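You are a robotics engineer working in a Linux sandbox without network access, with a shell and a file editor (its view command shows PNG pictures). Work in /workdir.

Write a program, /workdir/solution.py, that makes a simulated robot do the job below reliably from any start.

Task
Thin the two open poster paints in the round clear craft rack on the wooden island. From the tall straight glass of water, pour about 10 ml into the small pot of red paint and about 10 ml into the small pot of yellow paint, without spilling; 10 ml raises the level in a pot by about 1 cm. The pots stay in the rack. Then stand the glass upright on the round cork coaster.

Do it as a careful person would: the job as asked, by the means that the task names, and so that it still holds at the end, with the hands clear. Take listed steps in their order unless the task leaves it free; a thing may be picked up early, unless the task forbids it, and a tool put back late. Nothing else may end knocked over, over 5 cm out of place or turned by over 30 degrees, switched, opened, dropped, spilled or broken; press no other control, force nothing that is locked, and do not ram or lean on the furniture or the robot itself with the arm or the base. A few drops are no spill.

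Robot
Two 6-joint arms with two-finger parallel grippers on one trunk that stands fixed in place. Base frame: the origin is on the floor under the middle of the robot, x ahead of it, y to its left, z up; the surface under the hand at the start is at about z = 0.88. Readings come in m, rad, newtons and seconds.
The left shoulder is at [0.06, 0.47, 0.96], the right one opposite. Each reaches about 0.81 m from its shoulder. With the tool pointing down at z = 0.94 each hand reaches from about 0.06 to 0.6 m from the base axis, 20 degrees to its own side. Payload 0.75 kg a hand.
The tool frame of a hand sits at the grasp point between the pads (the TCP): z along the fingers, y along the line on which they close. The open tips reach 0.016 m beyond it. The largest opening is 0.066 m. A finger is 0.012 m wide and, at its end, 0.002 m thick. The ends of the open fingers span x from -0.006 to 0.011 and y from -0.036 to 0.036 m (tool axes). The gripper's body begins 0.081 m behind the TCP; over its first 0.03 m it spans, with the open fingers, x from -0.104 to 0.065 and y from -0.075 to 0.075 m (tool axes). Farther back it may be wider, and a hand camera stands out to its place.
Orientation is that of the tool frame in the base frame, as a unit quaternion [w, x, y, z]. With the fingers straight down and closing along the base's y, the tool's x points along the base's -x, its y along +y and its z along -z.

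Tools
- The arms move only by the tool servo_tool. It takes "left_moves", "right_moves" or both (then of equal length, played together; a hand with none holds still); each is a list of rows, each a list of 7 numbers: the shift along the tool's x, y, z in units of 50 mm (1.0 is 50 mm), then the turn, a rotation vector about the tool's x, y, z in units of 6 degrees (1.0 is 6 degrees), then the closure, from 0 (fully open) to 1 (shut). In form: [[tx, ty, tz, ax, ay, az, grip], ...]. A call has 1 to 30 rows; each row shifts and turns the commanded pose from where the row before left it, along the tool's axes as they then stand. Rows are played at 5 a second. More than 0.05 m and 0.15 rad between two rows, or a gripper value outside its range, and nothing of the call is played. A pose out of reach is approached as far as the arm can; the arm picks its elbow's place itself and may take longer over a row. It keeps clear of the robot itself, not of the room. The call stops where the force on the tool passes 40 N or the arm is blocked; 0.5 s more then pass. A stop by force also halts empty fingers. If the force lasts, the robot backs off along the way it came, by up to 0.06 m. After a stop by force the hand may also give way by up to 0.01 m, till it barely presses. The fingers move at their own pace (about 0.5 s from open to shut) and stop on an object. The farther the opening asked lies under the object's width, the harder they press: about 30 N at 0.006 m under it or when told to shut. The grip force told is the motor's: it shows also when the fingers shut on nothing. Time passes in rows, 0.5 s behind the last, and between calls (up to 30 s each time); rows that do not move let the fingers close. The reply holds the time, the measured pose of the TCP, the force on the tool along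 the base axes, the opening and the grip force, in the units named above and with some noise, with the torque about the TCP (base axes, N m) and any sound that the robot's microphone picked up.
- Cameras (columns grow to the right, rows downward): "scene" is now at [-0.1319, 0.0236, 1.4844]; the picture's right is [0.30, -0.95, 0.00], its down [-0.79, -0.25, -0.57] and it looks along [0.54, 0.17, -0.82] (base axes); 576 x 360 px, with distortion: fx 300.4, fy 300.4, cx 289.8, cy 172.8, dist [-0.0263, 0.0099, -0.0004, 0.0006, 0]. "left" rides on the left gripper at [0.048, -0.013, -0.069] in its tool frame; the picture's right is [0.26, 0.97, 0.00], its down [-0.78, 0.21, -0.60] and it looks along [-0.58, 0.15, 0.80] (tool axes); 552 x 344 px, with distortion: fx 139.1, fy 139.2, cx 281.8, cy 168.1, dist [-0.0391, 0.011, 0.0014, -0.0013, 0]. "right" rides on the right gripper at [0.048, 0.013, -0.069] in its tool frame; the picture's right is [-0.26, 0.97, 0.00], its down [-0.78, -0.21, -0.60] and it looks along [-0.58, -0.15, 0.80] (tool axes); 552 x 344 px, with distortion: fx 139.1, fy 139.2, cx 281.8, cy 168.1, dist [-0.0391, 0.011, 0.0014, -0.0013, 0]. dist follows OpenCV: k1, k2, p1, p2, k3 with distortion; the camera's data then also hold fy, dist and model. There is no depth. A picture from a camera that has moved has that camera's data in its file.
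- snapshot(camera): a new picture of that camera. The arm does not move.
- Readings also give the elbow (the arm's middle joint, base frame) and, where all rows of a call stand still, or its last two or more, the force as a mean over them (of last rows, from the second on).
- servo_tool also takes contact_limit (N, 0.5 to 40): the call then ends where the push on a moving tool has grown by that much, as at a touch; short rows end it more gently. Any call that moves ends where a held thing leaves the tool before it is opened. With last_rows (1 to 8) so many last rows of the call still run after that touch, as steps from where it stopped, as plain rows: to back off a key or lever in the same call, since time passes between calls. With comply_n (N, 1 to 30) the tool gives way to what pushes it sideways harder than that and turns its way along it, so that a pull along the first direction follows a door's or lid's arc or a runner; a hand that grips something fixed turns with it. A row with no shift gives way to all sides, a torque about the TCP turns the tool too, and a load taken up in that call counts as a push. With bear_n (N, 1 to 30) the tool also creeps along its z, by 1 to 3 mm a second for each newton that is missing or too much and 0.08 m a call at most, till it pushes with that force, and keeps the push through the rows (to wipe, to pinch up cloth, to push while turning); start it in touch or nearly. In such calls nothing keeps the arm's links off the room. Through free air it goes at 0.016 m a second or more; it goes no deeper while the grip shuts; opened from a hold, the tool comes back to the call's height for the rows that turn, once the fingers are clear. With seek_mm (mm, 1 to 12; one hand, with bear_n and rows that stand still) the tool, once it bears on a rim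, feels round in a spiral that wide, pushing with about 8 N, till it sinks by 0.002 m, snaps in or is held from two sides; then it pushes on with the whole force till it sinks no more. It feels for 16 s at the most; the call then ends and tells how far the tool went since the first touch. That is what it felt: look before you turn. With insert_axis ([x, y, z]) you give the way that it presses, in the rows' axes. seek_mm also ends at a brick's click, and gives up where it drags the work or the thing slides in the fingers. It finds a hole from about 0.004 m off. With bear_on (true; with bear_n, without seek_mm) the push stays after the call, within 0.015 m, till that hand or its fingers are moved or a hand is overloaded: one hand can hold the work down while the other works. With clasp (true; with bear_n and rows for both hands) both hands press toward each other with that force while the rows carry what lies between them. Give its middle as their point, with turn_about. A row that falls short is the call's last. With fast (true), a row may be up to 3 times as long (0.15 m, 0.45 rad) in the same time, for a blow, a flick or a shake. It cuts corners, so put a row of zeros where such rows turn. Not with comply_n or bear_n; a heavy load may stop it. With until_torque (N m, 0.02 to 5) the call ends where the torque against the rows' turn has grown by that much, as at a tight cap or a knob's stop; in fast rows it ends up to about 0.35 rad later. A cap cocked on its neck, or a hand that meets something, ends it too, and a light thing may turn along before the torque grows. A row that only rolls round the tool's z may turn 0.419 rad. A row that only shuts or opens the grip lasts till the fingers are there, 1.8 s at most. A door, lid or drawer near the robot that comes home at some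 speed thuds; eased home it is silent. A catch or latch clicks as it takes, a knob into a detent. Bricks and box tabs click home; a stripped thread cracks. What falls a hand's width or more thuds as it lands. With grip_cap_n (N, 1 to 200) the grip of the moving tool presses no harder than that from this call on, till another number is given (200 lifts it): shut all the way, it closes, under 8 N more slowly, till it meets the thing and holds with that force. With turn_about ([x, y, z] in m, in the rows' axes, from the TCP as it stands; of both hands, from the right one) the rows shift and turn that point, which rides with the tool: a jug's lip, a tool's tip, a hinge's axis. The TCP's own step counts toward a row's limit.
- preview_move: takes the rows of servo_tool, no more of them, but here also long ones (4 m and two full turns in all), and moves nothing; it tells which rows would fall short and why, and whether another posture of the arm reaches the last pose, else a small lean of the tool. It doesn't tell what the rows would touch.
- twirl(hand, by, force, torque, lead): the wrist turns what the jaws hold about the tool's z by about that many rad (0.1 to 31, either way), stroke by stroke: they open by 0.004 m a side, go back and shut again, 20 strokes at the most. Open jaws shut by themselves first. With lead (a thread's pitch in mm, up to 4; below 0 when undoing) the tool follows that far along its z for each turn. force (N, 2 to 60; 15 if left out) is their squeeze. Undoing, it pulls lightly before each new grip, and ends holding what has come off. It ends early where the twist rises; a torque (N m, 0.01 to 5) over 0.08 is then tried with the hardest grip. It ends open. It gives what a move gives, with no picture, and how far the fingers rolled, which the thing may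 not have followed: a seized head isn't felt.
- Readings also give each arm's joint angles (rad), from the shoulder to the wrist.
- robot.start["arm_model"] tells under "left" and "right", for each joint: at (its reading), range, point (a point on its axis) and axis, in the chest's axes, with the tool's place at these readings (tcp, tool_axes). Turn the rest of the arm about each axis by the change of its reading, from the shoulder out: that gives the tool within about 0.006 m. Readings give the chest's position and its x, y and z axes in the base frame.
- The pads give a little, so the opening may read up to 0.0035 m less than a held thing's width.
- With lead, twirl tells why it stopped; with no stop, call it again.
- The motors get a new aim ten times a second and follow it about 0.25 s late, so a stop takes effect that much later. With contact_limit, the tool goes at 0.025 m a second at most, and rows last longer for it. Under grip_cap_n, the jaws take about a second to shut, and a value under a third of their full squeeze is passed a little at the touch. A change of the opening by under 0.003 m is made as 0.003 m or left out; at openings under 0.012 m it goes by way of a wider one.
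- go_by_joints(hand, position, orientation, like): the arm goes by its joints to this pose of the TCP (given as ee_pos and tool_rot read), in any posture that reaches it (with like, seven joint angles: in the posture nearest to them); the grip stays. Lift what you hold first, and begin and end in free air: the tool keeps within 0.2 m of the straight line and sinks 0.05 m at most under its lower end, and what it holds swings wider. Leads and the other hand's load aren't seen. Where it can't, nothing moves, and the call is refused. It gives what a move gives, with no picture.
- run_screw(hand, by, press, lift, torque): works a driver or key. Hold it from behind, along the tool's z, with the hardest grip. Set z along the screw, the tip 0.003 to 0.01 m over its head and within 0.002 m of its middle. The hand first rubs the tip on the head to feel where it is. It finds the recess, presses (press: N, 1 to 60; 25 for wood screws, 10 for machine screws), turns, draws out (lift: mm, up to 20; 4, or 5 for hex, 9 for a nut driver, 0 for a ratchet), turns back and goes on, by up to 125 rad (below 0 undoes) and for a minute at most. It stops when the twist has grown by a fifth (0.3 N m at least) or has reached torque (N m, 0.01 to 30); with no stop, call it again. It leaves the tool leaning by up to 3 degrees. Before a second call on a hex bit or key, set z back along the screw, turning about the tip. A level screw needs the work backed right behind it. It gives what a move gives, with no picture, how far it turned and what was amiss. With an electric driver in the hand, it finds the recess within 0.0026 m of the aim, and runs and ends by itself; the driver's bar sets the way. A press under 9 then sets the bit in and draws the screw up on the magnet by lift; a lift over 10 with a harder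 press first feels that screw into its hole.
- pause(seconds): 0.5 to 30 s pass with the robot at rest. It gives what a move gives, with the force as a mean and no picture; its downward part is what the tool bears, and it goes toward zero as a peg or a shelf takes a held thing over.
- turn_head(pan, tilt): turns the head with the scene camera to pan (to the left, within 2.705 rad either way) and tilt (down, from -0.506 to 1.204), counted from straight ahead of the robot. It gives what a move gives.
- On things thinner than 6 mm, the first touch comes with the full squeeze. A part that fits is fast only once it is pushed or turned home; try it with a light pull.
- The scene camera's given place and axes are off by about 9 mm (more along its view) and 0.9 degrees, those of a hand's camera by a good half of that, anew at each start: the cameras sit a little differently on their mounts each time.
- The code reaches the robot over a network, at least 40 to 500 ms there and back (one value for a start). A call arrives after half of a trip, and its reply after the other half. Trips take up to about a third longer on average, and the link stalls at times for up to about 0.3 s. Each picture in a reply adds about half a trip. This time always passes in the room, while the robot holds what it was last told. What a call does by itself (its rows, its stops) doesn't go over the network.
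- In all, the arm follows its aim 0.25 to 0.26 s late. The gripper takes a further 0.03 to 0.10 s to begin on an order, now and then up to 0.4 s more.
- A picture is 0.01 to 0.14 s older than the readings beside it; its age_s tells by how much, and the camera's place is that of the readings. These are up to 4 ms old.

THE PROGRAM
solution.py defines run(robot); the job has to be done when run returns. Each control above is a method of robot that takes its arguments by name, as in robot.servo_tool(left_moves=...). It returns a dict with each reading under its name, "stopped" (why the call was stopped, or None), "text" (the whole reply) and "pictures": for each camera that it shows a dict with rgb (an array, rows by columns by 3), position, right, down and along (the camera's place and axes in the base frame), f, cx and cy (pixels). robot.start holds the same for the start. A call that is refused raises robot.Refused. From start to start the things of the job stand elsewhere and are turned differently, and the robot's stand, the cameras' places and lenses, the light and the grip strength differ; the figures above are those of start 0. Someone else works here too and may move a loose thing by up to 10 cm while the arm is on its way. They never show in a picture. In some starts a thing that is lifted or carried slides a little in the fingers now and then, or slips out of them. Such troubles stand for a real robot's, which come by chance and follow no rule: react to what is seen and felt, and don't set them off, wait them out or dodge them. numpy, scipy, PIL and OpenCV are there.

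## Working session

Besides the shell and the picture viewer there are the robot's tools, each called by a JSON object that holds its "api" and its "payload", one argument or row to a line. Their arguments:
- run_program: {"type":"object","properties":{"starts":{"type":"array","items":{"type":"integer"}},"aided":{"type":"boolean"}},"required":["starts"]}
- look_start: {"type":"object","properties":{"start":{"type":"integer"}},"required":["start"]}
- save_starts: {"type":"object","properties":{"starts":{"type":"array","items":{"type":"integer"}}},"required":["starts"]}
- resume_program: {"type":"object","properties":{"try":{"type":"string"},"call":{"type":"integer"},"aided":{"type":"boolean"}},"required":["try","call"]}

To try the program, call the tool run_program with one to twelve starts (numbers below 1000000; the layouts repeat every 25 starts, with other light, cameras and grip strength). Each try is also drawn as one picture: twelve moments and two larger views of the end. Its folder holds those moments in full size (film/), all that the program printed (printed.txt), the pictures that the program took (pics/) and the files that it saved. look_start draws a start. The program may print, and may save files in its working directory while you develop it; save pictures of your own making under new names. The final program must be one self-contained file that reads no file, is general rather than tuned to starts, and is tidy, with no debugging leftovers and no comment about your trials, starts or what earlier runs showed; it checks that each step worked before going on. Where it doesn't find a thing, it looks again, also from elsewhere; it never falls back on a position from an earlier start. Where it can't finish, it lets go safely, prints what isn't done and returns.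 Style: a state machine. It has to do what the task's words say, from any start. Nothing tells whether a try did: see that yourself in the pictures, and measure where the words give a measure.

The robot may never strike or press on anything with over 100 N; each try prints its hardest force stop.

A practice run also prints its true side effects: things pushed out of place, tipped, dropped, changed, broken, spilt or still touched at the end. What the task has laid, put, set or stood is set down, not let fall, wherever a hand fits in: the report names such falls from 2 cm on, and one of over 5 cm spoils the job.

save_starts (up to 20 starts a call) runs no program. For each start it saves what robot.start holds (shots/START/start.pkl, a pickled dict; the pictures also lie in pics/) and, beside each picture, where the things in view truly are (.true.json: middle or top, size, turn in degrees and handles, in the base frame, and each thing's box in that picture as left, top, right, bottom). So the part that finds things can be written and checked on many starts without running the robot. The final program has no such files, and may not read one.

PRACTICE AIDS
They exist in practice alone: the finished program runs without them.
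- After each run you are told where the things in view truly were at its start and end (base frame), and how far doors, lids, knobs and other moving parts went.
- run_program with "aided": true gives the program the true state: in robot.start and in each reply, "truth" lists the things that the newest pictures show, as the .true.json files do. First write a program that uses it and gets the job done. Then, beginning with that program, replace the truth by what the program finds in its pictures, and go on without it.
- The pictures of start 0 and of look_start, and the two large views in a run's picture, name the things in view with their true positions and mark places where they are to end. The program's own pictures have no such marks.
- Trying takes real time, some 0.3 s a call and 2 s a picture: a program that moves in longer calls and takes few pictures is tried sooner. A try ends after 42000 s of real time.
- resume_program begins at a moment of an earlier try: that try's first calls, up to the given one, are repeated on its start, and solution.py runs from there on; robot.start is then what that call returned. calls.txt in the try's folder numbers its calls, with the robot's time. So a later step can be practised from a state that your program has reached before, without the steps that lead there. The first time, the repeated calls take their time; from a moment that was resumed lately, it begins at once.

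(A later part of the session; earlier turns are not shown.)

{"api": "run_program", "payload": {
  "starts": [200,201,202,203,204,205,206,207,208,209,210,211]
}}

```text
start 200: the program ran to its end; ended at 371 s after 221 calls; force stops 0; side effects: none; picture: runs/034_start200/film.png
truly, at the start (base frame, m): tall glass middle [0.393, -0.059, 0.955], turned 12.0 degrees; poster paint pot middle [0.328, 0.258, 0.92], turned -90.0 degrees; poster paint pot middle [0.343, 0.12, 0.92], turned -90.0 degrees; coaster middle [0.522, -0.134, 0.883], turned 153.0 degrees; glue cap middle [0.42, 0.22, 1.029], turned -90.0 degrees; glue cap middle [0.414, 0.288, 1.029], turned -90.0 degrees; glue cap middle [0.45, 0.181, 1.023], turned -90.0 degrees; wooden craft stick middle [0.393, 0.127, 0.983], turned -90.0 degrees; paint pot lid middle [0.319, 0.163, 0.951], turned -90.0 degrees; paint pot lid middle [0.312, 0.21, 0.951], turned -90.0 degrees; wooden craft stick middle [0.404, 0.126, 0.983], turned -90.0 degrees; paint pot lid middle [0.36, 0.18, 0.951], turned -90.0 degrees; wooden craft stick middle [0.415, 0.125, 0.984], turned -90.0 degrees; wooden craft stick middle [0.426, 0.125, 0.984], turned -90.0 degrees; art brush middle [0.415, 0.083, 0.967], turned -90.0 degrees; tacky glue bottle middle [0.42, 0.22, 0.956], turned -90.0 degrees
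truly, at the end (base frame, m): tall glass middle [0.519, -0.129, 0.961], turned -35.0 degrees; poster paint pot middle [0.328, 0.258, 0.92], turned -90.0 degrees; poster paint pot middle [0.343, 0.12, 0.92], turned -90.0 degrees; coaster middle [0.522, -0.134, 0.883], turned 153.0 degrees; glue cap middle [0.414, 0.288, 1.029], turned -90.0 degrees; glue cap middle [0.42, 0.22, 1.029], turned -90.0 degrees; paint pot lid middle [0.35, 0.46, 0.886], turned -90.0 degrees; craft glue bottle middle [0.414, 0.288, 0.954], turned -90.0 degrees; paint pot lid middle [0.35, 0.4, 0.886], turned -90.0 degrees; glue cap middle [0.45, 0.181, 1.023], turned -90.0 degrees; tacky glue bottle middle [0.42, 0.22, 0.956], turned -90.0 degrees; paint pot lid middle [0.312, 0.21, 0.951], turned -90.0 degrees; paint pot lid middle [0.36, 0.18, 0.951], turned -90.0 degrees; poster paint pot middle [0.312, 0.21, 0.92], turned -90.0 degrees; paint pot lid middle [0.319, 0.163, 0.951], turned -90.0 degrees; paper glue bottle middle [0.45, 0.181, 0.953], turned -90.0 degrees
truly, parts that move: craft turntable turns from 0 (shut) to 360 (open) degrees: -0 at the start, -0 to -0 on the way, -0 at the end
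The red paint has got about 10.0 ml.
The glass slid in the fingers and is put back.
The yellow paint has got about 10.5 ml.
Both paints are thinned and the glass is on the coaster.

start 201: the program ran to its end; ended at 420 s after 243 calls; force stops 0; side effects: none; picture: runs/034_start201/film.png
truly, at the start (base frame, m): tall glass middle [0.435, -0.085, 0.955], turned 63.0 degrees; poster paint pot middle [0.328, 0.208, 0.92], turned -90.0 degrees; poster paint pot middle [0.343, 0.07, 0.92], turned -90.0 degrees; coaster middle [0.617, -0.213, 0.883], turned -10.0 degrees; paint pot lid middle [0.319, 0.113, 0.951], turned -90.0 degrees; glue cap middle [0.42, 0.17, 1.029], turned -90.0 degrees; paint pot lid middle [0.312, 0.16, 0.951], turned -90.0 degrees; wooden craft stick middle [0.393, 0.077, 0.983], turned -90.0 degrees; paint pot lid middle [0.36, 0.13, 0.951], turned -90.0 degrees; wooden craft stick middle [0.404, 0.076, 0.983], turned -90.0 degrees; wooden craft stick middle [0.415, 0.075, 0.984], turned -90.0 degrees; glue cap middle [0.45, 0.131, 1.023], turned -90.0 degrees; glue cap middle [0.414, 0.238, 1.029], turned -90.0 degrees; wooden craft stick middle [0.426, 0.075, 0.984], turned -90.0 degrees; poster paint pot middle [0.319, 0.113, 0.92], turned -90.0 degrees; poster paint pot middle [0.312, 0.16, 0.92], turned -90.0 degrees
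truly, at the end (base frame, m): tall glass middle [0.623, -0.213, 0.961], turned 28.0 degrees; poster paint pot middle [0.328, 0.208, 0.92], turned -90.0 degrees; poster paint pot middle [0.343, 0.07, 0.92], turned -90.0 degrees; coaster middle [0.617, -0.213, 0.883], turned -10.0 degrees; glue cap middle [0.414, 0.238, 1.029], turned -90.0 degrees; paint pot lid middle [0.4, 0.41, 0.886], turned -90.0 degrees; glue cap middle [0.42, 0.17, 1.029], turned -90.0 degrees; paint pot lid middle [0.4, 0.35, 0.886], turned -90.0 degrees; craft glue bottle middle [0.414, 0.238, 0.954], turned -90.0 degrees; glue cap middle [0.45, 0.131, 1.023], turned -90.0 degrees; tacky glue bottle middle [0.42, 0.17, 0.956], turned -90.0 degrees; paint pot lid middle [0.312, 0.16, 0.951], turned -90.0 degrees
truly, parts that move: craft turntable turns from 0 (shut) to 360 (open) degrees: -0 at the start, -0 to -0 on the way, -0 at the end
The red paint has got about 10.5 ml.
The yellow paint has got about 9.2 ml.
Both paints are thinned and the glass is on the coaster.

start 202: the program ran to its end; ended at 782 s after 319 calls; force stops 0; side effects: highball tipped; spilled 83 ml or g; highball was dropped, not set down; something was spilt; picture: runs/034_start202/film.png
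truly, at the start (base frame, m): tall glass middle [0.389, 0.021, 0.955], turned -131.0 degrees; poster paint pot middle [0.414, 0.268, 0.92], turned 80.0 degrees; poster paint pot middle [0.412, 0.12, 0.92], turned -90.0 degrees; coaster middle [0.584, -0.081, 0.883], turned -68.0 degrees; paint pot lid middle [0.381, 0.21, 0.951], turned -90.0 degrees; paint pot lid middle [0.388, 0.163, 0.951], turned -90.0 degrees; glue cap middle [0.489, 0.22, 1.029], turned -90.0 degrees; glue cap middle [0.483, 0.288, 1.029], turned -90.0 degrees; paint pot lid middle [0.429, 0.18, 0.951], turned -90.0 degrees; wooden craft stick middle [0.462, 0.127, 0.983], turned -90.0 degrees; poster paint pot middle [0.381, 0.21, 0.92], turned -90.0 degrees; poster paint pot middle [0.388, 0.163, 0.92], turned -90.0 degrees; wooden craft stick middle [0.473, 0.126, 0.983], turned -90.0 degrees; glue cap middle [0.519, 0.181, 1.023], turned -90.0 degrees; wooden craft stick middle [0.484, 0.125, 0.984], turned -90.0 degrees; poster paint pot middle [0.429, 0.18, 0.92], turned -90.0 degrees
truly, at the end (base frame, m): tall glass middle [0.483, -0.038, 0.911], turned -122.0 degrees; poster paint pot middle [0.414, 0.268, 0.92], turned 80.0 degrees; poster paint pot middle [0.412, 0.12, 0.92], turned -90.0 degrees; coaster middle [0.608, -0.096, 0.883], turned -64.0 degrees; glue cap middle [0.483, 0.288, 1.029], turned -90.0 degrees; glue cap middle [0.489, 0.22, 1.029], turned -90.0 degrees; paint pot lid middle [0.45, 0.46, 0.886], turned -90.0 degrees; paint pot lid middle [0.45, 0.4, 0.886], turned -90.0 degrees; craft glue bottle middle [0.483, 0.288, 0.954], turned -90.0 degrees; paint pot lid middle [0.381, 0.21, 0.951], turned -90.0 degrees; glue cap middle [0.519, 0.181, 1.023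], turned -90.0 degrees; tacky glue bottle middle [0.489, 0.22, 0.956], turned -90.0 degrees; paint pot lid middle [0.429, 0.18, 0.951], turned -90.0 degrees; poster paint pot middle [0.381, 0.21, 0.92], turned -90.0 degrees; paint pot lid middle [0.388, 0.163, 0.951], turned -90.0 degrees; craft turntable middle [0.503, 0.194, 0.928], turned to -0.0 degrees (shut 0.0, open 360.0)
truly, parts that move: craft turntable turns from 0 (shut) to 360 (open) degrees: -0 at the start, -0 to -0 on the way, -0 at the end
take: the left arm was stopped: stopped in row 18 (left hand): the held thing left the tool; the commanded pose is now the measured one
recover: the glass is not in the fingers
take: the hand's camera does not show the glass
take: the hand's camera does not show the glass
take: the hand's camera does not show the glass
take: the hand's camera does not show the glass
take: the hand's camera does not show the glass
take: the hand's camera does not show the glass
take: the hand's camera does not show the glass
take: the hand's camera does not show the glass
take: the hand's camera does not show the glass
take: the hand's camera does not show the glass
take: the hand's camera does not show the glass
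take: the hand's camera does not show the glass
take: the hand's camera does not show the glass
take: the hand's camera does not show the glass
take: the hand's camera does not show the glass
take: the hand's camera does not show the glass
take: the hand's camera does not show the glass
Not done: the red paint has not got its 10 ml; the yellow paint has not got its 10 ml; the glass is not on the coaster

start 203: the program ran to its end; ended at 428 s after 254 calls; force stops 0; side effects: none; picture: runs/034_start203/film.png
truly, at the start (base frame, m): tall glass middle [0.454, -0.276, 0.955], turned -28.0 degrees; poster paint pot middle [0.378, 0.137, 0.92], turned -90.0 degrees; poster paint pot middle [0.393, -0.001, 0.92], turned -90.0 degrees; coaster middle [0.664, -0.212, 0.883], turned 24.0 degrees; paint pot lid middle [0.362, 0.089, 0.951], turned -90.0 degrees; paint pot lid middle [0.369, 0.042, 0.951], turned -90.0 degrees; glue cap middle [0.47, 0.099, 1.029], turned -90.0 degrees; paint pot lid middle [0.411, 0.059, 0.951], turned -90.0 degrees; wooden craft stick middle [0.443, 0.006, 0.983], turned -90.0 degrees; glue cap middle [0.464, 0.167, 1.029], turned -90.0 degrees; poster paint pot middle [0.362, 0.089, 0.92], turned -90.0 degrees; wooden craft stick middle [0.454, 0.005, 0.983], turned -90.0 degrees; poster paint pot middle [0.369, 0.042, 0.92], turned -90.0 degrees; wooden craft stick middle [0.465, 0.004, 0.984], turned -90.0 degrees; glue cap middle [0.5, 0.06, 1.023], turned -90.0 degrees; wooden craft stick middle [0.476, 0.004, 0.984], turned -90.0 degrees
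truly, at the end (base frame, m): tall glass middle [0.665, -0.212, 0.961], turned -48.0 degrees; poster paint pot middle [0.378, 0.137, 0.92], turned -90.0 degrees; poster paint pot middle [0.393, -0.001, 0.92], turned -90.0 degrees; coaster middle [0.664, -0.212, 0.883], turned 24.0 degrees; paint pot lid middle [0.35, 0.41, 0.886], turned -90.0 degrees; paint pot lid middle [0.35, 0.35, 0.886], turned -90.0 degrees; glue cap middle [0.464, 0.167, 1.029], turned -90.0 degrees
truly, parts that move: craft turntable turns from 0 (shut) to 360 (open) degrees: -0 at the start, -0 to -0 on the way, -0 at the end
The red paint has got about 12.7 ml.
The yellow paint has got about 9.7 ml.
Both paints are thinned and the glass is on the coaster.

start 204: the program ran to its end; ended at 224 s after 136 calls; force stops 0; side effects: none; picture: runs/034_start204/film.png
truly, at the start (base frame, m): tall glass middle [0.283, -0.252, 0.955], turned -48.0 degrees; poster paint pot middle [0.378, -0.017, 0.92], turned -90.0 degrees; poster paint pot middle [0.393, -0.155, 0.92], turned -90.0 degrees; coaster middle [0.536, -0.334, 0.883], turned -131.0 degrees; art brush middle [0.465, -0.192, 0.967], turned -90.0 degrees; wooden craft stick middle [0.443, -0.148, 0.983], turned -90.0 degrees; wooden craft stick middle [0.454, -0.149, 0.983], turned -90.0 degrees; wooden craft stick middle [0.465, -0.15, 0.984], turned -90.0 degrees; paint pot lid middle [0.369, -0.112, 0.951], turned -90.0 degrees; wooden craft stick middle [0.476, -0.15, 0.984], turned -90.0 degrees; paint pot lid middle [0.41, -0.095, 0.951], turned -90.0 degrees; glue cap middle [0.5, -0.094, 1.023], turned -90.0 degrees; poster paint pot middle [0.369, -0.112, 0.92], turned -90.0 degrees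; paint pot lid middle [0.362, -0.065, 0.951], turned -90.0 degrees; glue cap middle [0.47, -0.055, 1.029], turned -90.0 degrees; green pencil middle [0.51, -0.132, 0.971], turned -90.0 degrees
truly, at the end (base frame, m): tall glass middle [0.534, -0.334, 0.961], turned 48.0 degrees; poster paint pot middle [0.378, -0.017, 0.92], turned -90.0 degrees; poster paint pot middle [0.393, -0.155, 0.92], turned -90.0 degrees; coaster middle [0.537, -0.334, 0.883], turned -131.0 degrees; art brush middle [0.465, -0.192, 0.967], turned -90.0 degrees; paint pot lid middle [0.35, 0.26, 0.886], turned -90.0 degrees; wooden craft stick middle [0.443, -0.147, 0.982], turned -90.0 degrees; wooden craft stick middle [0.454, -0.149, 0.983], turned -90.0 degrees; wooden craft stick middle [0.465, -0.149, 0.984], turned -90.0 degrees; wooden craft stick middle [0.476, -0.15, 0.984], turned -90.0 degrees; paint pot lid middle [0.35, 0.2, 0.886], turned -90.0 degrees
truly, parts that move: craft turntable turns from 0 (shut) to 360 (open) degrees: -0 at the start, -0 to -0 on the way, -0 at the end
The red paint has got about 9.2 ml.
The yellow paint has got about 9.3 ml.
Both paints are thinned and the glass is on the coaster.

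start 205: the program ran to its end; ended at 356 s after 183 calls; force stops 0; side effects: none; picture: runs/034_start205/film.png
truly, at the start (base frame, m): tall glass middle [0.327, -0.089, 0.955], turned -71.0 degrees; poster paint pot middle [0.378, 0.169, 0.92], turned -90.0 degrees; poster paint pot middle [0.393, 0.031, 0.92], turned -90.0 degrees; coaster middle [0.586, -0.15, 0.883], turned -67.0 degrees; paint pot lid middle [0.362, 0.121, 0.951], turned -90.0 degrees; paint pot lid middle [0.369, 0.074, 0.951], turned -90.0 degrees; glue cap middle [0.47, 0.131, 1.029], turned -90.0 degrees; paint pot lid middle [0.41, 0.091, 0.951], turned -90.0 degrees; wooden craft stick middle [0.443, 0.038, 0.983], turned -90.0 degrees; wooden craft stick middle [0.454, 0.037, 0.983], turned -90.0 degrees; poster paint pot middle [0.362, 0.121, 0.92], turned -90.0 degrees; poster paint pot middle [0.369, 0.074, 0.92], turned -90.0 degrees; glue cap middle [0.464, 0.199, 1.029], turned -90.0 degrees; wooden craft stick middle [0.465, 0.036, 0.984], turned -90.0 degrees; glue cap middle [0.5, 0.092, 1.023], turned -90.0 degrees; wooden craft stick middle [0.476, 0.036, 0.984], turned -90.0 degrees
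truly, at the end (base frame, m): tall glass middle [0.584, -0.148, 0.961], turned -125.0 degrees; poster paint pot middle [0.378, 0.169, 0.92], turned -90.0 degrees; poster paint pot middle [0.393, 0.031, 0.92], turned -90.0 degrees; coaster middle [0.586, -0.15, 0.883], turned -67.0 degrees; paint pot lid middle [0.35, 0.45, 0.886], turned -90.0 degrees; paint pot lid middle [0.35, 0.51, 0.886], turned -90.0 degrees; glue cap middle [0.464, 0.199, 1.029], turned -90.0 degrees; glue cap middle [0.47, 0.131, 1.029], turned -90.0 degrees; craft glue bottle middle [0.464, 0.199, 0.954], turned -90.0 degrees
truly, parts that move: craft turntable turns from 0 (shut) to 360 (open) degrees: -0 at the start, -0 to -0 on the way, -0 at the end
The red paint has got about 9.5 ml.
The yellow paint has got about 11.1 ml.
Both paints are thinned and the glass is on the coaster.

start 206: the program ran to its end; ended at 674 s after 399 calls; force stops 0; side effects: none; picture: runs/034_start206/film.png
truly, at the start (base frame, m): tall glass middle [0.591, -0.107, 0.955], turned -136.0 degrees; poster paint pot middle [0.45, 0.158, 0.92], turned -90.0 degrees; poster paint pot middle [0.465, 0.02, 0.92], turned -90.0 degrees; coaster middle [0.546, -0.25, 0.883], turned 37.0 degrees; paint pot lid middle [0.434, 0.11, 0.951], turned -90.0 degrees; paint pot lid middle [0.441, 0.063, 0.951], turned -90.0 degrees; paint pot lid middle [0.483, 0.08, 0.951], turned -90.0 degrees; poster paint pot middle [0.434, 0.11, 0.92], turned -90.0 degrees; poster paint pot middle [0.441, 0.063, 0.92], turned -90.0 degrees; wooden craft stick middle [0.515, 0.027, 0.983], turned -90.0 degrees; glue cap middle [0.542, 0.12, 1.029], turned -90.0 degrees; wooden craft stick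 middle [0.526, 0.026, 0.983], turned -90.0 degrees; poster paint pot middle [0.483, 0.08, 0.92], turned -90.0 degrees; glue cap middle [0.536, 0.188, 1.029], turned -90.0 degrees; wooden craft stick middle [0.537, 0.025, 0.984], turned -90.0 degrees; wooden craft stick middle [0.548, 0.025, 0.984], turned -90.0 degrees
truly, at the end (base frame, m): tall glass middle [0.55, -0.249, 0.961], turned -148.0 degrees; poster paint pot middle [0.45, 0.158, 0.92], turned -90.0 degrees; poster paint pot middle [0.465, 0.02, 0.92], turned -90.0 degrees; coaster middle [0.546, -0.25, 0.883], turned 37.0 degrees; paint pot lid middle [0.5, 0.36, 0.886], turned -90.0 degrees; glue cap middle [0.536, 0.188, 1.029], turned -90.0 degrees; paint pot lid middle [0.5, 0.3, 0.886], turned -90.0 degrees
truly, parts that move: craft turntable turns from 0 (shut) to 360 (open) degrees: -0 at the start, -0 to -0 on the way, -0 at the end
stand_aside: the place for the glass is too near the table's edge
stand_aside: the place for the glass is too near the table's edge
The red paint has got about 9.1 ml.
The glass slid in the fingers and is put back.
aim: the glass slid in the fingers
aim: the glass slid in the fingers
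stand_aside: the place for the glass is too near the table's edge
The yellow paint has got about 10.6 ml.
Both paints are thinned and the glass is on the coaster.

start 207: the program ran to its end; ended at 267 s after 134 calls; force stops 0; side effects: none; picture: runs/034_start207/film.png
truly, at the start (base frame, m): tall glass middle [0.475, -0.211, 0.955], turned -56.0 degrees; poster paint pot middle [0.378, 0.08, 0.92], turned -90.0 degrees; poster paint pot middle [0.393, -0.058, 0.92], turned -90.0 degrees; coaster middle [0.594, -0.267, 0.883], turned 170.0 degrees; art brush middle [0.465, -0.095, 0.967], turned -90.0 degrees; wooden craft stick middle [0.443, -0.051, 0.983], turned -90.0 degrees; wooden craft stick middle [0.454, -0.052, 0.983], turned -90.0 degrees; wooden craft stick middle [0.465, -0.053, 0.984], turned -90.0 degrees; paint pot lid middle [0.369, -0.015, 0.951], turned -90.0 degrees; wooden craft stick middle [0.476, -0.053, 0.984], turned -90.0 degrees; paint pot lid middle [0.35, 0.41, 0.886], turned -90.0 degrees; paint pot lid middle [0.41, 0.002, 0.951], turned -90.0 degrees; paint pot lid middle [0.35, 0.35, 0.886], turned -90.0 degrees; poster paint pot middle [0.369, -0.015, 0.92], turned -90.0 degrees; paint pot lid middle [0.362, 0.032, 0.951], turned -90.0 degrees; glue cap middle [0.5, 0.003, 1.023], turned -90.0 degrees
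truly, at the end (base frame, m): tall glass middle [0.591, -0.265, 0.961], turned -10.0 degrees; poster paint pot middle [0.378, 0.08, 0.92], turned -90.0 degrees; poster paint pot middle [0.393, -0.058, 0.92], turned -90.0 degrees; coaster middle [0.594, -0.267, 0.883], turned 170.0 degrees; paint pot lid middle [0.35, 0.41, 0.886], turned -90.0 degrees; paint pot lid middle [0.35, 0.35, 0.886], turned -90.0 degrees; glue cap middle [0.464, 0.11, 1.029], turned -90.0 degrees
truly, parts that move: craft turntable turns from 0 (shut) to 360 (open) degrees: -0 at the start, -0 to -0 on the way, -0 at the end
aim: the glass slid in the fingers
The red paint has got about 12.8 ml.
The yellow paint has got about 9.5 ml.
Both paints are thinned and the glass is on the coaster.

start 208: the program ran to its end; ended at 262 s after 153 calls; force stops 0; side effects: none; picture: runs/034_start208/film.png
truly, at the start (base frame, m): tall glass middle [0.365, -0.331, 0.955], turned -114.0 degrees; poster paint pot middle [0.328, -0.031, 0.92], turned -90.0 degrees; poster paint pot middle [0.343, -0.169, 0.92], turned -90.0 degrees; coaster middle [0.518, -0.376, 0.883], turned -148.0 degrees; art brush middle [0.415, -0.206, 0.967], turned -90.0 degrees; wooden craft stick middle [0.393, -0.162, 0.983], turned -90.0 degrees; wooden craft stick middle [0.404, -0.163, 0.983], turned -90.0 degrees; wooden craft stick middle [0.415, -0.164, 0.984], turned -90.0 degrees; wooden craft stick middle [0.426, -0.164, 0.984], turned -90.0 degrees; paint pot lid middle [0.319, -0.126, 0.951], turned -90.0 degrees; glue cap middle [0.45, -0.108, 1.023], turned -90.0 degrees; green pencil middle [0.46, -0.146, 0.971], turned -90.0 degrees; paint pot lid middle [0.3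, 0.31, 0.886], turned -90.0 degrees; paint pot lid middle [0.36, -0.109, 0.951], turned -90.0 degrees; green pencil middle [0.474, -0.151, 0.968], turned -90.0 degrees; poster paint pot middle [0.319, -0.126, 0.92], turned -90.0 degrees
truly, at the end (base frame, m): tall glass middle [0.523, -0.375, 0.961], turned -51.0 degrees; poster paint pot middle [0.328, -0.031, 0.92], turned -90.0 degrees; poster paint pot middle [0.343, -0.169, 0.92], turned -90.0 degrees; coaster middle [0.519, -0.376, 0.883], turned -148.0 degrees; art brush middle [0.415, -0.206, 0.967], turned -90.0 degrees; paint pot lid middle [0.3, 0.31, 0.886], turned -90.0 degrees; wooden craft stick middle [0.404, -0.163, 0.983], turned -90.0 degrees; wooden craft stick middle [0.393, -0.162, 0.982], turned -90.0 degrees; wooden craft stick middle [0.415, -0.164, 0.984], turned -90.0 degrees; wooden craft stick middle [0.426, -0.164, 0.984], turned -90.0 degrees; paint pot lid middle [0.3, 0.25, 0.886], turned -90.0 degrees; glue cap middle [0.45, -0.108, 1.023], turned -90.0 degrees; green pencil middle [0.46, -0.146, 0.971], turned -90.0 degrees; green pencil middle [0.474, -0.151, 0.968], turned -90.0 degrees
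truly, parts that move: craft turntable turns from 0 (shut) to 360 (open) degrees: -0 at the start, -0 to -0 on the way, -0 at the end
take: the glass may have been moved
The red paint has got about 11.1 ml.
The yellow paint has got about 11.5 ml.
Both paints are thinned and the glass is on the coaster.

start 209: the program ran to its end; ended at 505 s after 301 calls; force stops 0; side effects: none; picture: runs/034_start209/film.png
truly, at the start (base frame, m): tall glass middle [0.483, -0.159, 0.955], turned -110.0 degrees; poster paint pot middle [0.335, 0.108, 0.92], turned -90.0 degrees; poster paint pot middle [0.35, -0.03, 0.92], turned -90.0 degrees; coaster middle [0.599, -0.369, 0.883], turned 61.0 degrees; art brush middle [0.422, -0.067, 0.967], turned -90.0 degrees; wooden craft stick middle [0.4, -0.023, 0.983], turned -90.0 degrees; wooden craft stick middle [0.411, -0.024, 0.983], turned -90.0 degrees; wooden craft stick middle [0.422, -0.025, 0.984], turned -90.0 degrees; wooden craft stick middle [0.433, -0.025, 0.984], turned -90.0 degrees; paint pot lid middle [0.326, 0.013, 0.951], turned -90.0 degrees; paint pot lid middle [0.35, 0.31, 0.886], turned -90.0 degrees; paint pot lid middle [0.368, 0.03, 0.951], turned -90.0 degrees; poster paint pot middle [0.326, 0.013, 0.92], turned -90.0 degrees; glue cap middle [0.457, 0.031, 1.023], turned -90.0 degrees; green pencil middle [0.467, -0.007, 0.971], turned -90.0 degrees; green pencil middle [0.481, -0.012, 0.968], turned -90.0 degrees
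truly, at the end (base frame, m): tall glass middle [0.602, -0.367, 0.961], turned -142.0 degrees; poster paint pot middle [0.335, 0.108, 0.92], turned -90.0 degrees; poster paint pot middle [0.35, -0.03, 0.92], turned -90.0 degrees; coaster middle [0.599, -0.369, 0.883], turned 61.0 degrees; paint pot lid middle [0.35, 0.31, 0.886], turned -90.0 degrees; glue cap middle [0.421, 0.138, 1.029], turned -90.0 degrees; paint pot lid middle [0.35, 0.25, 0.886], turned -90.0 degrees
truly, parts that move: craft turntable turns from 0 (shut) to 360 (open) degrees: -0 at the start, -0 to -0 on the way, -0 at the end
aim: the glass slid in the fingers
The red paint has got about 9.1 ml.
The yellow paint has got about 9.3 ml.
Both paints are thinned and the glass is on the coaster.

start 210: the program ran to its end; ended at 504 s after 228 calls; force stops 0; side effects: highball tipped; spilled 116 ml or g; highball was dropped, not set down; something was spilt; picture: runs/034_start210/film.png
truly, at the start (base frame, m): tall glass middle [0.437, -0.053, 0.955], turned 92.0 degrees; poster paint pot middle [0.393, 0.208, 0.92], turned -90.0 degrees; poster paint pot middle [0.408, 0.07, 0.92], turned -90.0 degrees; coaster middle [0.598, -0.169, 0.883], turned 24.0 degrees; paint pot lid middle [0.377, 0.16, 0.951], turned -90.0 degrees; glue cap middle [0.485, 0.17, 1.029], turned -90.0 degrees; paint pot lid middle [0.384, 0.113, 0.951], turned -90.0 degrees; glue cap middle [0.479, 0.238, 1.029], turned -90.0 degrees; paint pot lid middle [0.425, 0.13, 0.951], turned -90.0 degrees; wooden craft stick middle [0.458, 0.077, 0.983], turned -90.0 degrees; poster paint pot middle [0.377, 0.16, 0.92], turned -90.0 degrees; glue cap middle [0.515, 0.131, 1.023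], turned -90.0 degrees; wooden craft stick middle [0.469, 0.076, 0.983], turned -90.0 degrees; poster paint pot middle [0.384, 0.113, 0.92], turned -90.0 degrees; wooden craft stick middle [0.48, 0.075, 0.984], turned -90.0 degrees; wooden craft stick middle [0.491, 0.075, 0.984], turned -90.0 degrees
truly, at the end (base frame, m): tall glass middle [0.45, -0.177, 0.911], turned 46.0 degrees; poster paint pot middle [0.393, 0.208, 0.92], turned -90.0 degrees; poster paint pot middle [0.408, 0.07, 0.92], turned -90.0 degrees; coaster middle [0.598, -0.169, 0.883], turned 24.0 degrees; glue cap middle [0.479, 0.238, 1.029], turned -90.0 degrees; paint pot lid middle [0.4, 0.41, 0.886], turned -90.0 degrees; paint pot lid middle [0.4, 0.35, 0.886], turned -90.0 degrees; glue cap middle [0.485, 0.17, 1.029], turned -90.0 degrees; craft glue bottle middle [0.479, 0.238, 0.954], turned -90.0 degrees; paint pot lid middle [0.377, 0.16, 0.951], turned -90.0 degrees; glue cap middle [0.515, 0.131, 1.023], turned -90.0 degrees
truly, parts that move: craft turntable turns from 0 (shut) to 360 (open) degrees: -0 at the start, -0 to -0 on the way, -0 at the end
take: the left arm was stopped: stopped in row 14 (left hand): the held thing left the tool; the commanded pose is now the measured one
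recover: the glass is not in the fingers
take: the hand's camera does not show the glass
take: the hand's camera does not show the glass
take: the hand's camera does not show the glass
take: the hand's camera does not show the glass
take: the hand's camera does not show the glass
take: the hand's camera does not show the glass
take: the hand's camera does not show the glass
take: the hand's camera does not show the glass
take: the hand's camera does not show the glass
take: the hand's camera does not show the glass
take: the hand's camera does not show the glass
take: the hand's camera does not show the glass
take: the hand's camera does not show the glass
take: the hand's camera does not show the glass
take: the hand's camera does not show the glass
take: the hand's camera does not show the glass
take: the hand's camera does not show the glass
Not done: the red paint has not got its 10 ml; the yellow paint has not got its 10 ml; the glass is not on the coaster

start 211: the program ran to its end; ended at 268 s after 137 calls; force stops 0; side effects: none; picture: runs/034_start211/film.png
truly, at the start (base frame, m): tall glass middle [0.484, -0.294, 0.955], turned 134.0 degrees; poster paint pot middle [0.422, 0.058, 0.92], turned -90.0 degrees; poster paint pot middle [0.437, -0.08, 0.92], turned -90.0 degrees; coaster middle [0.698, -0.268, 0.883], turned 28.0 degrees; paint pot lid middle [0.413, -0.037, 0.951], turned -90.0 degrees; wooden craft stick middle [0.487, -0.073, 0.983], turned -90.0 degrees; art brush middle [0.509, -0.117, 0.967], turned -90.0 degrees; wooden craft stick middle [0.498, -0.074, 0.983], turned -90.0 degrees; wooden craft stick middle [0.509, -0.075, 0.984], turned -90.0 degrees; wooden craft stick middle [0.52, -0.075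, 0.984], turned -90.0 degrees; poster paint pot middle [0.413, -0.037, 0.92], turned -90.0 degrees; paint pot lid middle [0.406, 0.01, 0.951], turned -90.0 degrees; paint pot lid middle [0.454, -0.02, 0.951], turned -90.0 degrees; paint pot lid middle [0.3, 0.26, 0.886], turned -90.0 degrees; glue cap middle [0.544, -0.019, 1.023], turned -90.0 degrees; glue cap middle [0.514, 0.02, 1.029], turned -90.0 degrees
truly, at the end (base frame, m): tall glass middle [0.696, -0.265, 0.961], turned -159.0 degrees; poster paint pot middle [0.422, 0.058, 0.92], turned -90.0 degrees; poster paint pot middle [0.437, -0.08, 0.92], turned -90.0 degrees; coaster middle [0.698, -0.268, 0.883], turned 28.0 degrees; paint pot lid middle [0.3, 0.26, 0.886], turned -90.0 degrees
truly, parts that move: craft turntable turns from 0 (shut) to 360 (open) degrees: -0 at the start, -0 to -0 on the way, -0 at the end
The red paint has got about 10.2 ml.
The yellow paint has got about 10.4 ml.
Both paints are thinned and the glass is on the coaster.
```

```bash
cd /workdir/runs; for r in 034_start202 034_start210; do echo $r; ls $r; ls $r/pics | grep png | head -30 | tr '\n' ' '; echo; head -40 $r/calls.txt | cut -c1-230; done
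```

```text
034_start202
calls.txt
film
film.png
pics
printed.txt
solution.py
000_left.png 000_right.png 000_scene.png 005_scene.png 011_left.png 015_left.png 018_left.png 020_left.png 023_left.png 027_left.png 030_left.png 032_left.png 042_scene.png 044_scene.png 046_scene.png 048_scene.png 050_scene.png 056_left.png 058_left.png 064_scene.png 066_scene.png 068_scene.png 070_scene.png 072_scene.png 076_left.png 078_left.png 083_scene.png 085_scene.png 087_scene.png 089_scene.png 
1 1.9 s servo_tool
2 6.3 s servo_tool
3 7.8 s turn_head
4 8.2 s snapshot
5 16.0 s servo_tool
6 20.7 s servo_tool
7 25.4 s servo_tool
8 25.8 s snapshot
9 31.7 s servo_tool
10 34.2 s servo_tool
11 34.6 s snapshot
12 39.3 s servo_tool
13 39.8 s snapshot
14 43.0 s servo_tool
15 43.4 s snapshot
16 45.9 s servo_tool
17 46.3 s snapshot
18 49.9 s servo_tool
19 51.4 s servo_tool
20 51.8 s snapshot
21 56.8 s servo_tool
22 57.2 s snapshot
23 59.5 s servo_tool
24 60.0 s snapshot
25 65.4 s servo_tool
26 67.7 s servo_tool
27 72.6 s servo_tool
28 77.5 s servo_tool
29 82.5 s servo_tool
30 83.9 s turn_head
31 84.3 s snapshot
32 86.5 s turn_head
33 86.9 s snapshot
34 89.1 s turn_head
35 89.5 s snapshot
36 91.5 s turn_head
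37 92.0 s snapshot
38 94.0 s turn_head
39 94.5 s snapshot
40 96.9 s servo_tool
034_start210
calls.txt
film
film.png
pics
printed.txt
solution.py
000_left.png 000_right.png 000_scene.png 006_scene.png 011_left.png 013_left.png 016_left.png 018_left.png 021_left.png 023_left.png 026_left.png 028_left.png 031_left.png 037_left.png 043_left.png 044_left.png 058_left.png 060_left.png 062_left.png 065_left.png 067_left.png 070_left.png 072_left.png 076_left.png 078_left.png 081_left.png 083_left.png 085_left.png 088_left.png 090_left.png 
1 5.4 s servo_tool
2 9.8 s servo_tool
3 11.2 s turn_head
4 11.4 s snapshot
5 20.3 s servo_tool
6 25.8 s servo_tool
7 25.9 s snapshot
8 29.7 s servo_tool
9 29.8 s snapshot
10 33.4 s servo_tool
11 33.5 s snapshot
12 36.2 s servo_tool
13 36.4 s snapshot
14 38.8 s servo_tool
15 38.9 s snapshot
16 41.6 s servo_tool
17 41.8 s snapshot
18 45.9 s servo_tool
19 46.0 s snapshot
20 48.2 s servo_tool
21 48.4 s snapshot
22 51.9 s servo_tool
23 52.1 s snapshot
24 57.6 s servo_tool
25 63.2 s servo_tool
26 66.6 s servo_tool
27 66.8 s snapshot
28 71.2 s servo_tool
29 75.5 s servo_tool
30 80.1 s servo_tool
31 80.2 s snapshot
32 80.7 s snapshot
33 84.9 s servo_tool
34 86.1 s servo_tool
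35 87.8 s servo_tool
36 89.0 s servo_tool
37 90.3 s servo_tool
38 91.5 s servo_tool
39 92.8 s servo_tool
40 94.0 s servo_tool
```

View /workdir/runs/034_start210/film.png

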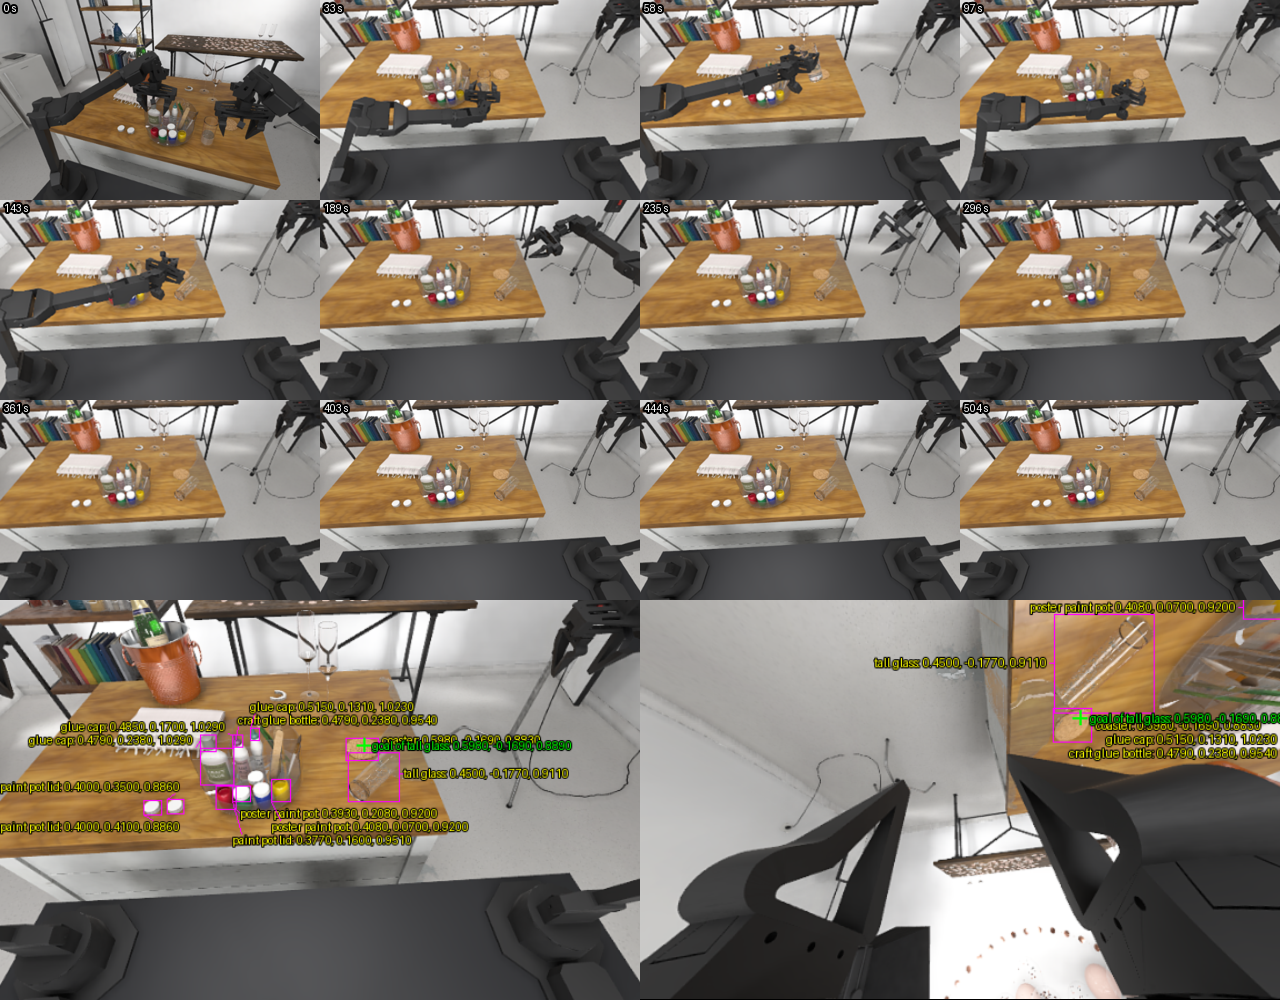

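```bash
cd /workdir/runs; sed -n 40,75p 034_start210/calls.txt | tr '\n' ';'; ls 034_start210/pics | grep png | sed -n 28,40p | tr '\n' ' '; python - <<'E'
import cv2,numpy as np
L=[('034_start202',n) for n in ('023','027','030','032')]+[('034_start210',n) for n in ('023','026','028','031','037','043','083','085','088','090','093','095')]
ims=[]
for r,n in L:
    im=cv2.imread(f'/workdir/runs/{r}/pics/{n}_left.png')
    if im is None: im=np.zeros((344,552,3),np.uint8)
    im=cv2.resize(im,(460,287)); cv2.putText(im,r[-3:]+' '+n,(5,20),0,0.7,(0,255,255),2); ims.append(im)
cv2.imwrite('/workdir/dev/s.png',np.vstack([np.hstack(ims[i:i+4]) for i in range(0,16,4)]))
E
```

```text
40 94.0 s servo_tool;41 95.0 s servo_tool;42 96.7 s servo_tool;43 96.8 s snapshot;44 98.4 s servo_tool;45 98.5 s snapshot;46 100.1 s servo_tool;47 100.2 s snapshot;48 101.8 s servo_tool;49 102.0 s snapshot;50 103.5 s servo_tool;51 103.6 s snapshot;52 107.3 s servo_tool;53 107.5 s snapshot;54 111.8 s servo_tool;55 112.0 s snapshot;56 116.7 s servo_tool;57 118.2 s servo_tool;58 118.3 s snapshot;59 121.9 s servo_tool;60 122.0 s snapshot;61 124.7 s servo_tool;62 124.8 s snapshot;63 127.1 s servo_tool;64 127.2 s snapshot;65 130.2 s servo_tool;66 130.3 s snapshot;67 134.4 s servo_tool;68 134.6 s snapshot;69 136.7 s servo_tool;70 136.9 s snapshot;71 141.2 s servo_tool;72 143.0 s servo_tool;73 147.4 s servo_tool;74 151.9 s servo_tool;75 156.3 s servo_tool;085_left.png 088_left.png 090_left.png 099_scene.png 102_right.png 105_right.png 110_scene.png 113_right.png 116_right.png 120_scene.png 123_right.png 126_right.png 130_scene.png [ WARN:0@0.091] global loadsave.cpp:275 findDecoder imread_('/workdir/runs/034_start210/pics/093_left.png'): can't open/read file: check file path/integrity
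[ WARN:0@0.091] global loadsave.cpp:275 findDecoder imread_('/workdir/runs/034_start210/pics/095_left.png'): can't open/read file: check file path/integrity
```

View /workdir/dev/s.png

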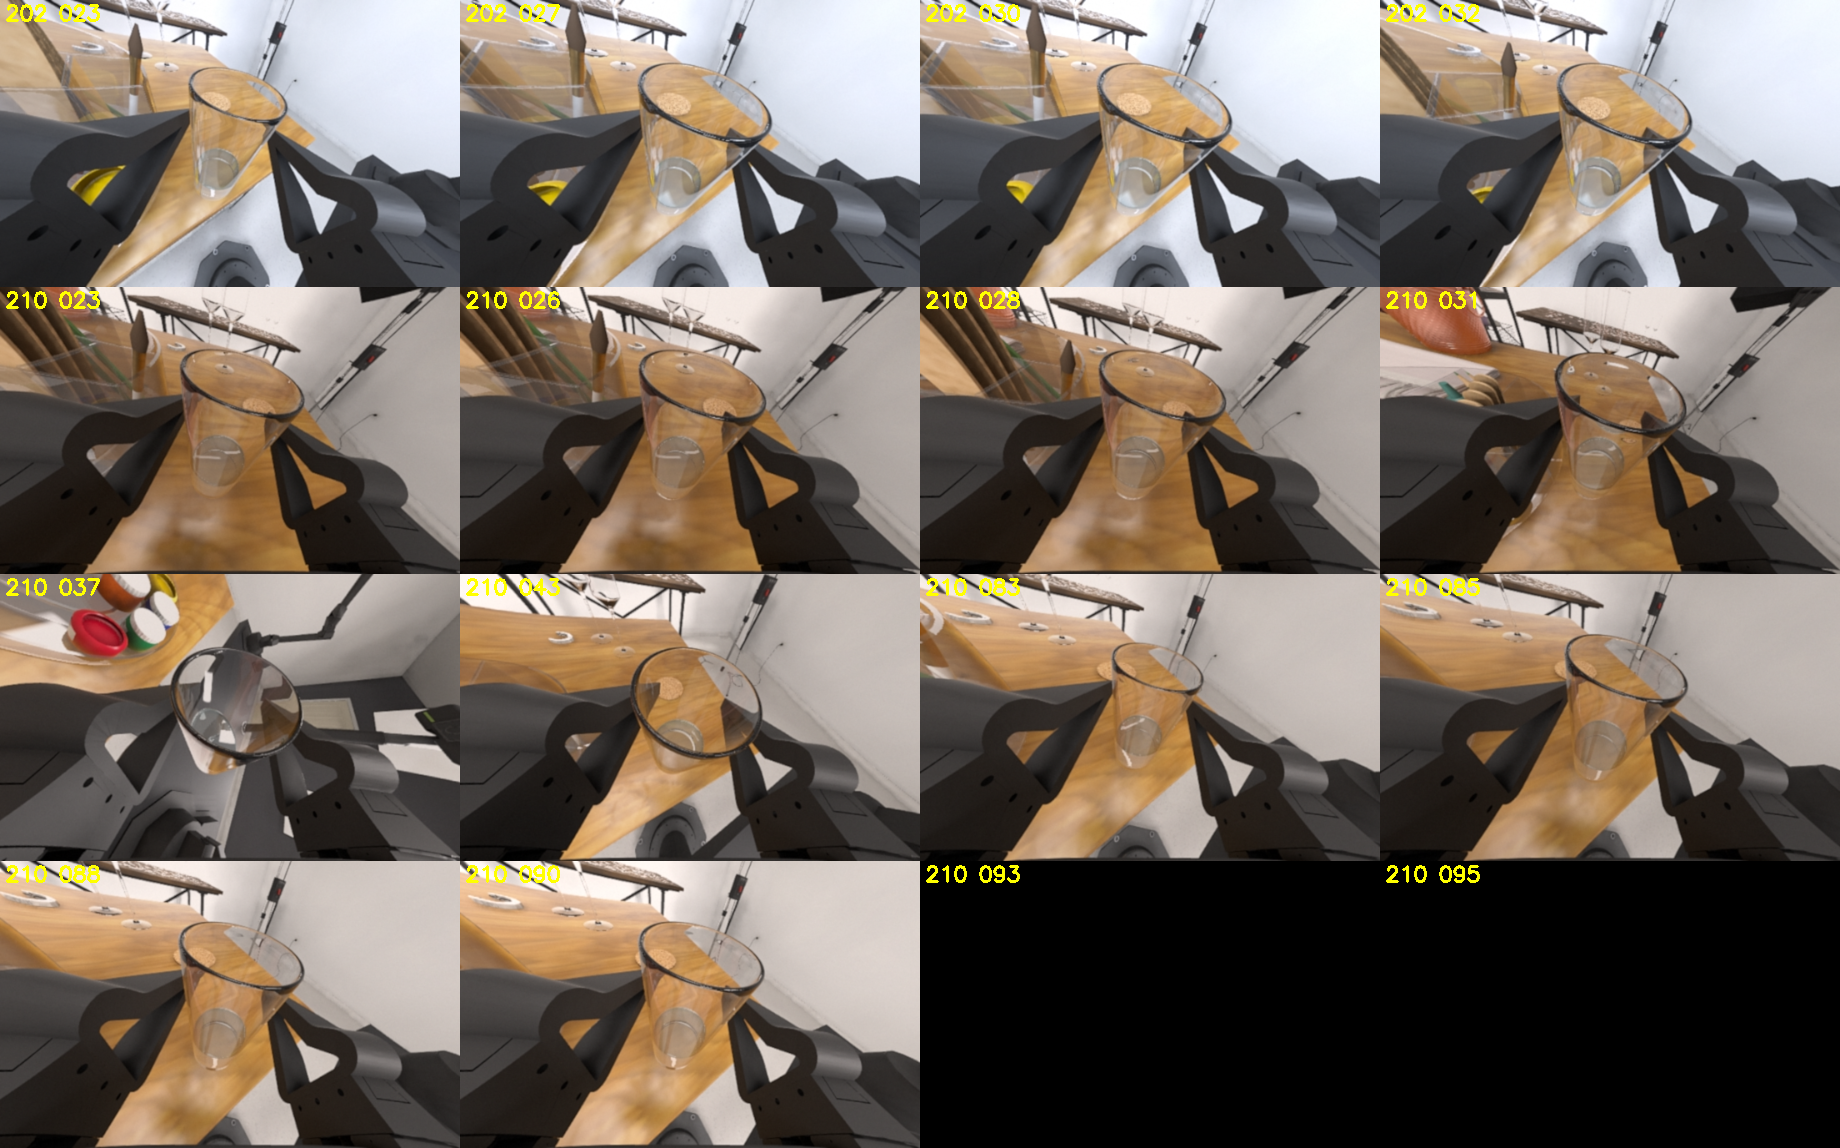

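```bash
cd /workdir/runs; grep -H "left the tool\|not in the fingers" */printed.txt | cut -c1-150; echo; grep -c "slid" */printed.txt | grep -v ":0" | tr '\n' ' '; cat ../dev/hook.py; cat ../dev/takes.py; cat ../dev/tk.py | head -40
```

```text
018_start24/printed.txt:take: the left arm was stopped: stopped in row 10 (left hand): the held thing left the tool; the commanded pose is now the mea
018_start24/printed.txt:recover: the glass is not in the fingers
022_start4/printed.txt:take: the right arm was stopped: stopped in row 10 (right hand): the held thing left the tool; the commanded pose is now the me
022_start4/printed.txt:recover: the glass is not in the fingers
022_start7/printed.txt:take: the right arm was stopped: stopped in row 9 (right hand): the held thing left the tool; the commanded pose is now the mea
022_start7/printed.txt:recover: the glass is not in the fingers
024_start109/printed.txt:stand_aside: the right arm was stopped: stopped in row 8 (right hand): the held thing left the tool; the commanded pose is no
024_start109/printed.txt:recover: the glass is not in the fingers
027_start127/printed.txt:take: the right arm was stopped: stopped in row 12 (right hand): the held thing left the tool; the commanded pose is now the 
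027_start127/printed.txt:recover: the glass is not in the fingers
027_start127/printed.txt:set_on_coaster: the right arm was stopped: stopped in row 12 (right hand): the held thing left the tool; the commanded pose i
027_start127/printed.txt:recover: the glass is not in the fingers
027_start131/printed.txt:take: the right arm was stopped: stopped in row 8 (right hand): the held thing left the tool; the commanded pose is now the m
027_start131/printed.txt:recover: the glass is not in the fingers
028_start152/printed.txt:stand_aside: the right arm was stopped: stopped in row 5 (right hand): the held thing left the tool; the commanded pose is no
028_start152/printed.txt:recover: the glass is not in the fingers
029_start145/printed.txt:take: the right arm was stopped: stopped in row 9 (right hand): the held thing left the tool; the commanded pose is now the m
029_start145/printed.txt:recover: the glass is not in the fingers
030_start155/printed.txt:take: the left arm was stopped: stopped in row 13 (left hand): the held thing left the tool; the commanded pose is now the me
030_start155/printed.txt:recover: the glass is not in the fingers
033_start149/printed.txt:take: the left arm was stopped: stopped in row 8 (left hand): the held thing left the tool; the commanded pose is now the mea
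033_start149/printed.txt:recover: the glass is not in the fingers
033_start149/printed.txt:take: the left arm was stopped: stopped in row 8 (left hand): the held thing left the tool; the commanded pose is now the mea
033_start149/printed.txt:recover: the glass is not in the fingers
034_start202/printed.txt:take: the left arm was stopped: stopped in row 18 (left hand): the held thing left the tool; the commanded pose is now the me
034_start202/printed.txt:recover: the glass is not in the fingers
034_start210/printed.txt:take: the left arm was stopped: stopped in row 14 (left hand): the held thing left the tool; the commanded pose is now the me
034_start210/printed.txt:recover: the glass is not in the fingers

017_start0/printed.txt:1 018_start24/printed.txt:1 019_start1/printed.txt:1 019_start7/printed.txt:1 024_start115/printed.txt:3 026_start117/printed.txt:2 027_start124/printed.txt:1 027_start127/printed.txt:1 027_start130/printed.txt:1 027_start134/printed.txt:1 028_start145/printed.txt:1 028_start149/printed.txt:1 029_start145/printed.txt:1 031_start147/printed.txt:2 032_start146/printed.txt:1 033_start141/printed.txt:1 033_start149/printed.txt:2 034_start200/printed.txt:1 034_start206/printed.txt:3 034_start207/printed.txt:1 034_start209/printed.txt:1 

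# ---- dev hook
import pickle, time, traceback
np.set_printoptions(precision=3, suppress=True, linewidth=220)
_LOG = []; _T0 = time.time(); _now = [0]
def note(*a):
    a = [round(float(x), 3) if isinstance(x, (float, np.floating)) else x for x in a]
    _LOG.append(("note", a))
    with open("say.txt", "a") as f: print("%6.1f %4.0f #%d" % (_now[0], time.time() - _T0, len(_LOG)), *a, file=f)
class _Proxy:
    def __init__(s, r): s._r = r; s.start = r.start; s.Refused = r.Refused; _LOG.append(("start", r.start))
    def __getattr__(s, n):
        def call(**k):
            rep = getattr(s._r, n)(**k); _now[0] = rep.get("t", _now[0]); _LOG.append((n, k, rep)); return rep
        return call
_look = Arm.look
def _look2(self):
    v = _look(self); _LOG.append(("view", self.hand, v.place, v.axes, self.q.copy())); return v
Arm.look = _look2
def run(robot):
    try: Job(_Proxy(robot)).run()
    except Exception:
        note(traceback.format_exc()); print(traceback.format_exc()[-400:])
    pickle.dump([e if e[0] != "note" else ("note", [x if not isinstance(x, tuple) else tuple(x) for x in e[1]]) for e in _LOG], open("log.pkl", "wb"))
# collects the frames of every take: (run, [(view, rim_before, axis_before, rim, axis, score)...], first hold)
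exec(open('/workdir/dev/lib.py').read())
T=[]
for r in sorted(sum((glob.glob('/workdir/runs/%s*/log.pkl'%p) for p in sys.argv[1:]),[])):
    run=r.split('/')[-2]; L=load(run); A={a[0]:a for a in views(L)}; cur=None; mount={}
    for i,e in enumerate(L):
        if e[0]=='note' and e[1][0]=='STATE':
            if cur and len(cur['f'])>3: T.append(cur)
            cur=dict(run=run,f=[],hold=None) if e[1][1]=='take' else None
        if i+1 in A and cur is not None:
            _,h,v,q,tr,notes=A[i+1]
            for n in notes:
                if n[0]=='rim':
                    ax=np.array(n[2])*DEG; cur['f'].append(dict(i=i+1,h=h,pic=v.picture,place=v.place,axes=v.axes,q=q,rim=np.array(n[1])*1e-3,ax=np.r_[ax,np.sqrt(1-ax@ax)],s=n[3]))
                if n[0]=='hold' and cur['hold'] is None: cur['hold']=dict(rim=holdof(n).rim,axis=holdof(n).axis,q=q)
pickle.dump(T,open('takes.pkl','wb')); print(len(T),sum(len(t['f']) for t in T))
import sys,glob,numpy as np
for f in sorted(sum((glob.glob('/workdir/runs/%s*/say.txt'%p) for p in sys.argv[1:]),[])):
    mount={}; st=None; R=[]; hand=None; out=[]
    for l in open(f):
        w=l.replace('[',' ').replace(']',' ').split()
        if len(w)<4: continue
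        if w[3]=='mount': mount[w[4]]=(float(w[5]),float(w[7]))
        if w[3]=='play': hand=w[4]
        if w[3]=='STATE':
            if st=='take' and len(R)>2:
                R=np.array(R); d=np.linalg.norm(np.diff(R[:,:3],axis=0),axis=1)
                if d[1:].max()>4.5: print(f.split('/')[-2],hand[0],'mount %.0f %.0f'%mount[hand],'jumps',np.round(d).astype(int),'scores',np.round(R[:,3]*100).astype(int))
                N=globals().get('N',0)+1
            st=w[4]; R=[]
        if w[3]=='rim' and st=='take': R.append([float(x) for x in w[4:7]]+[float(w[9])])
print(N)
```

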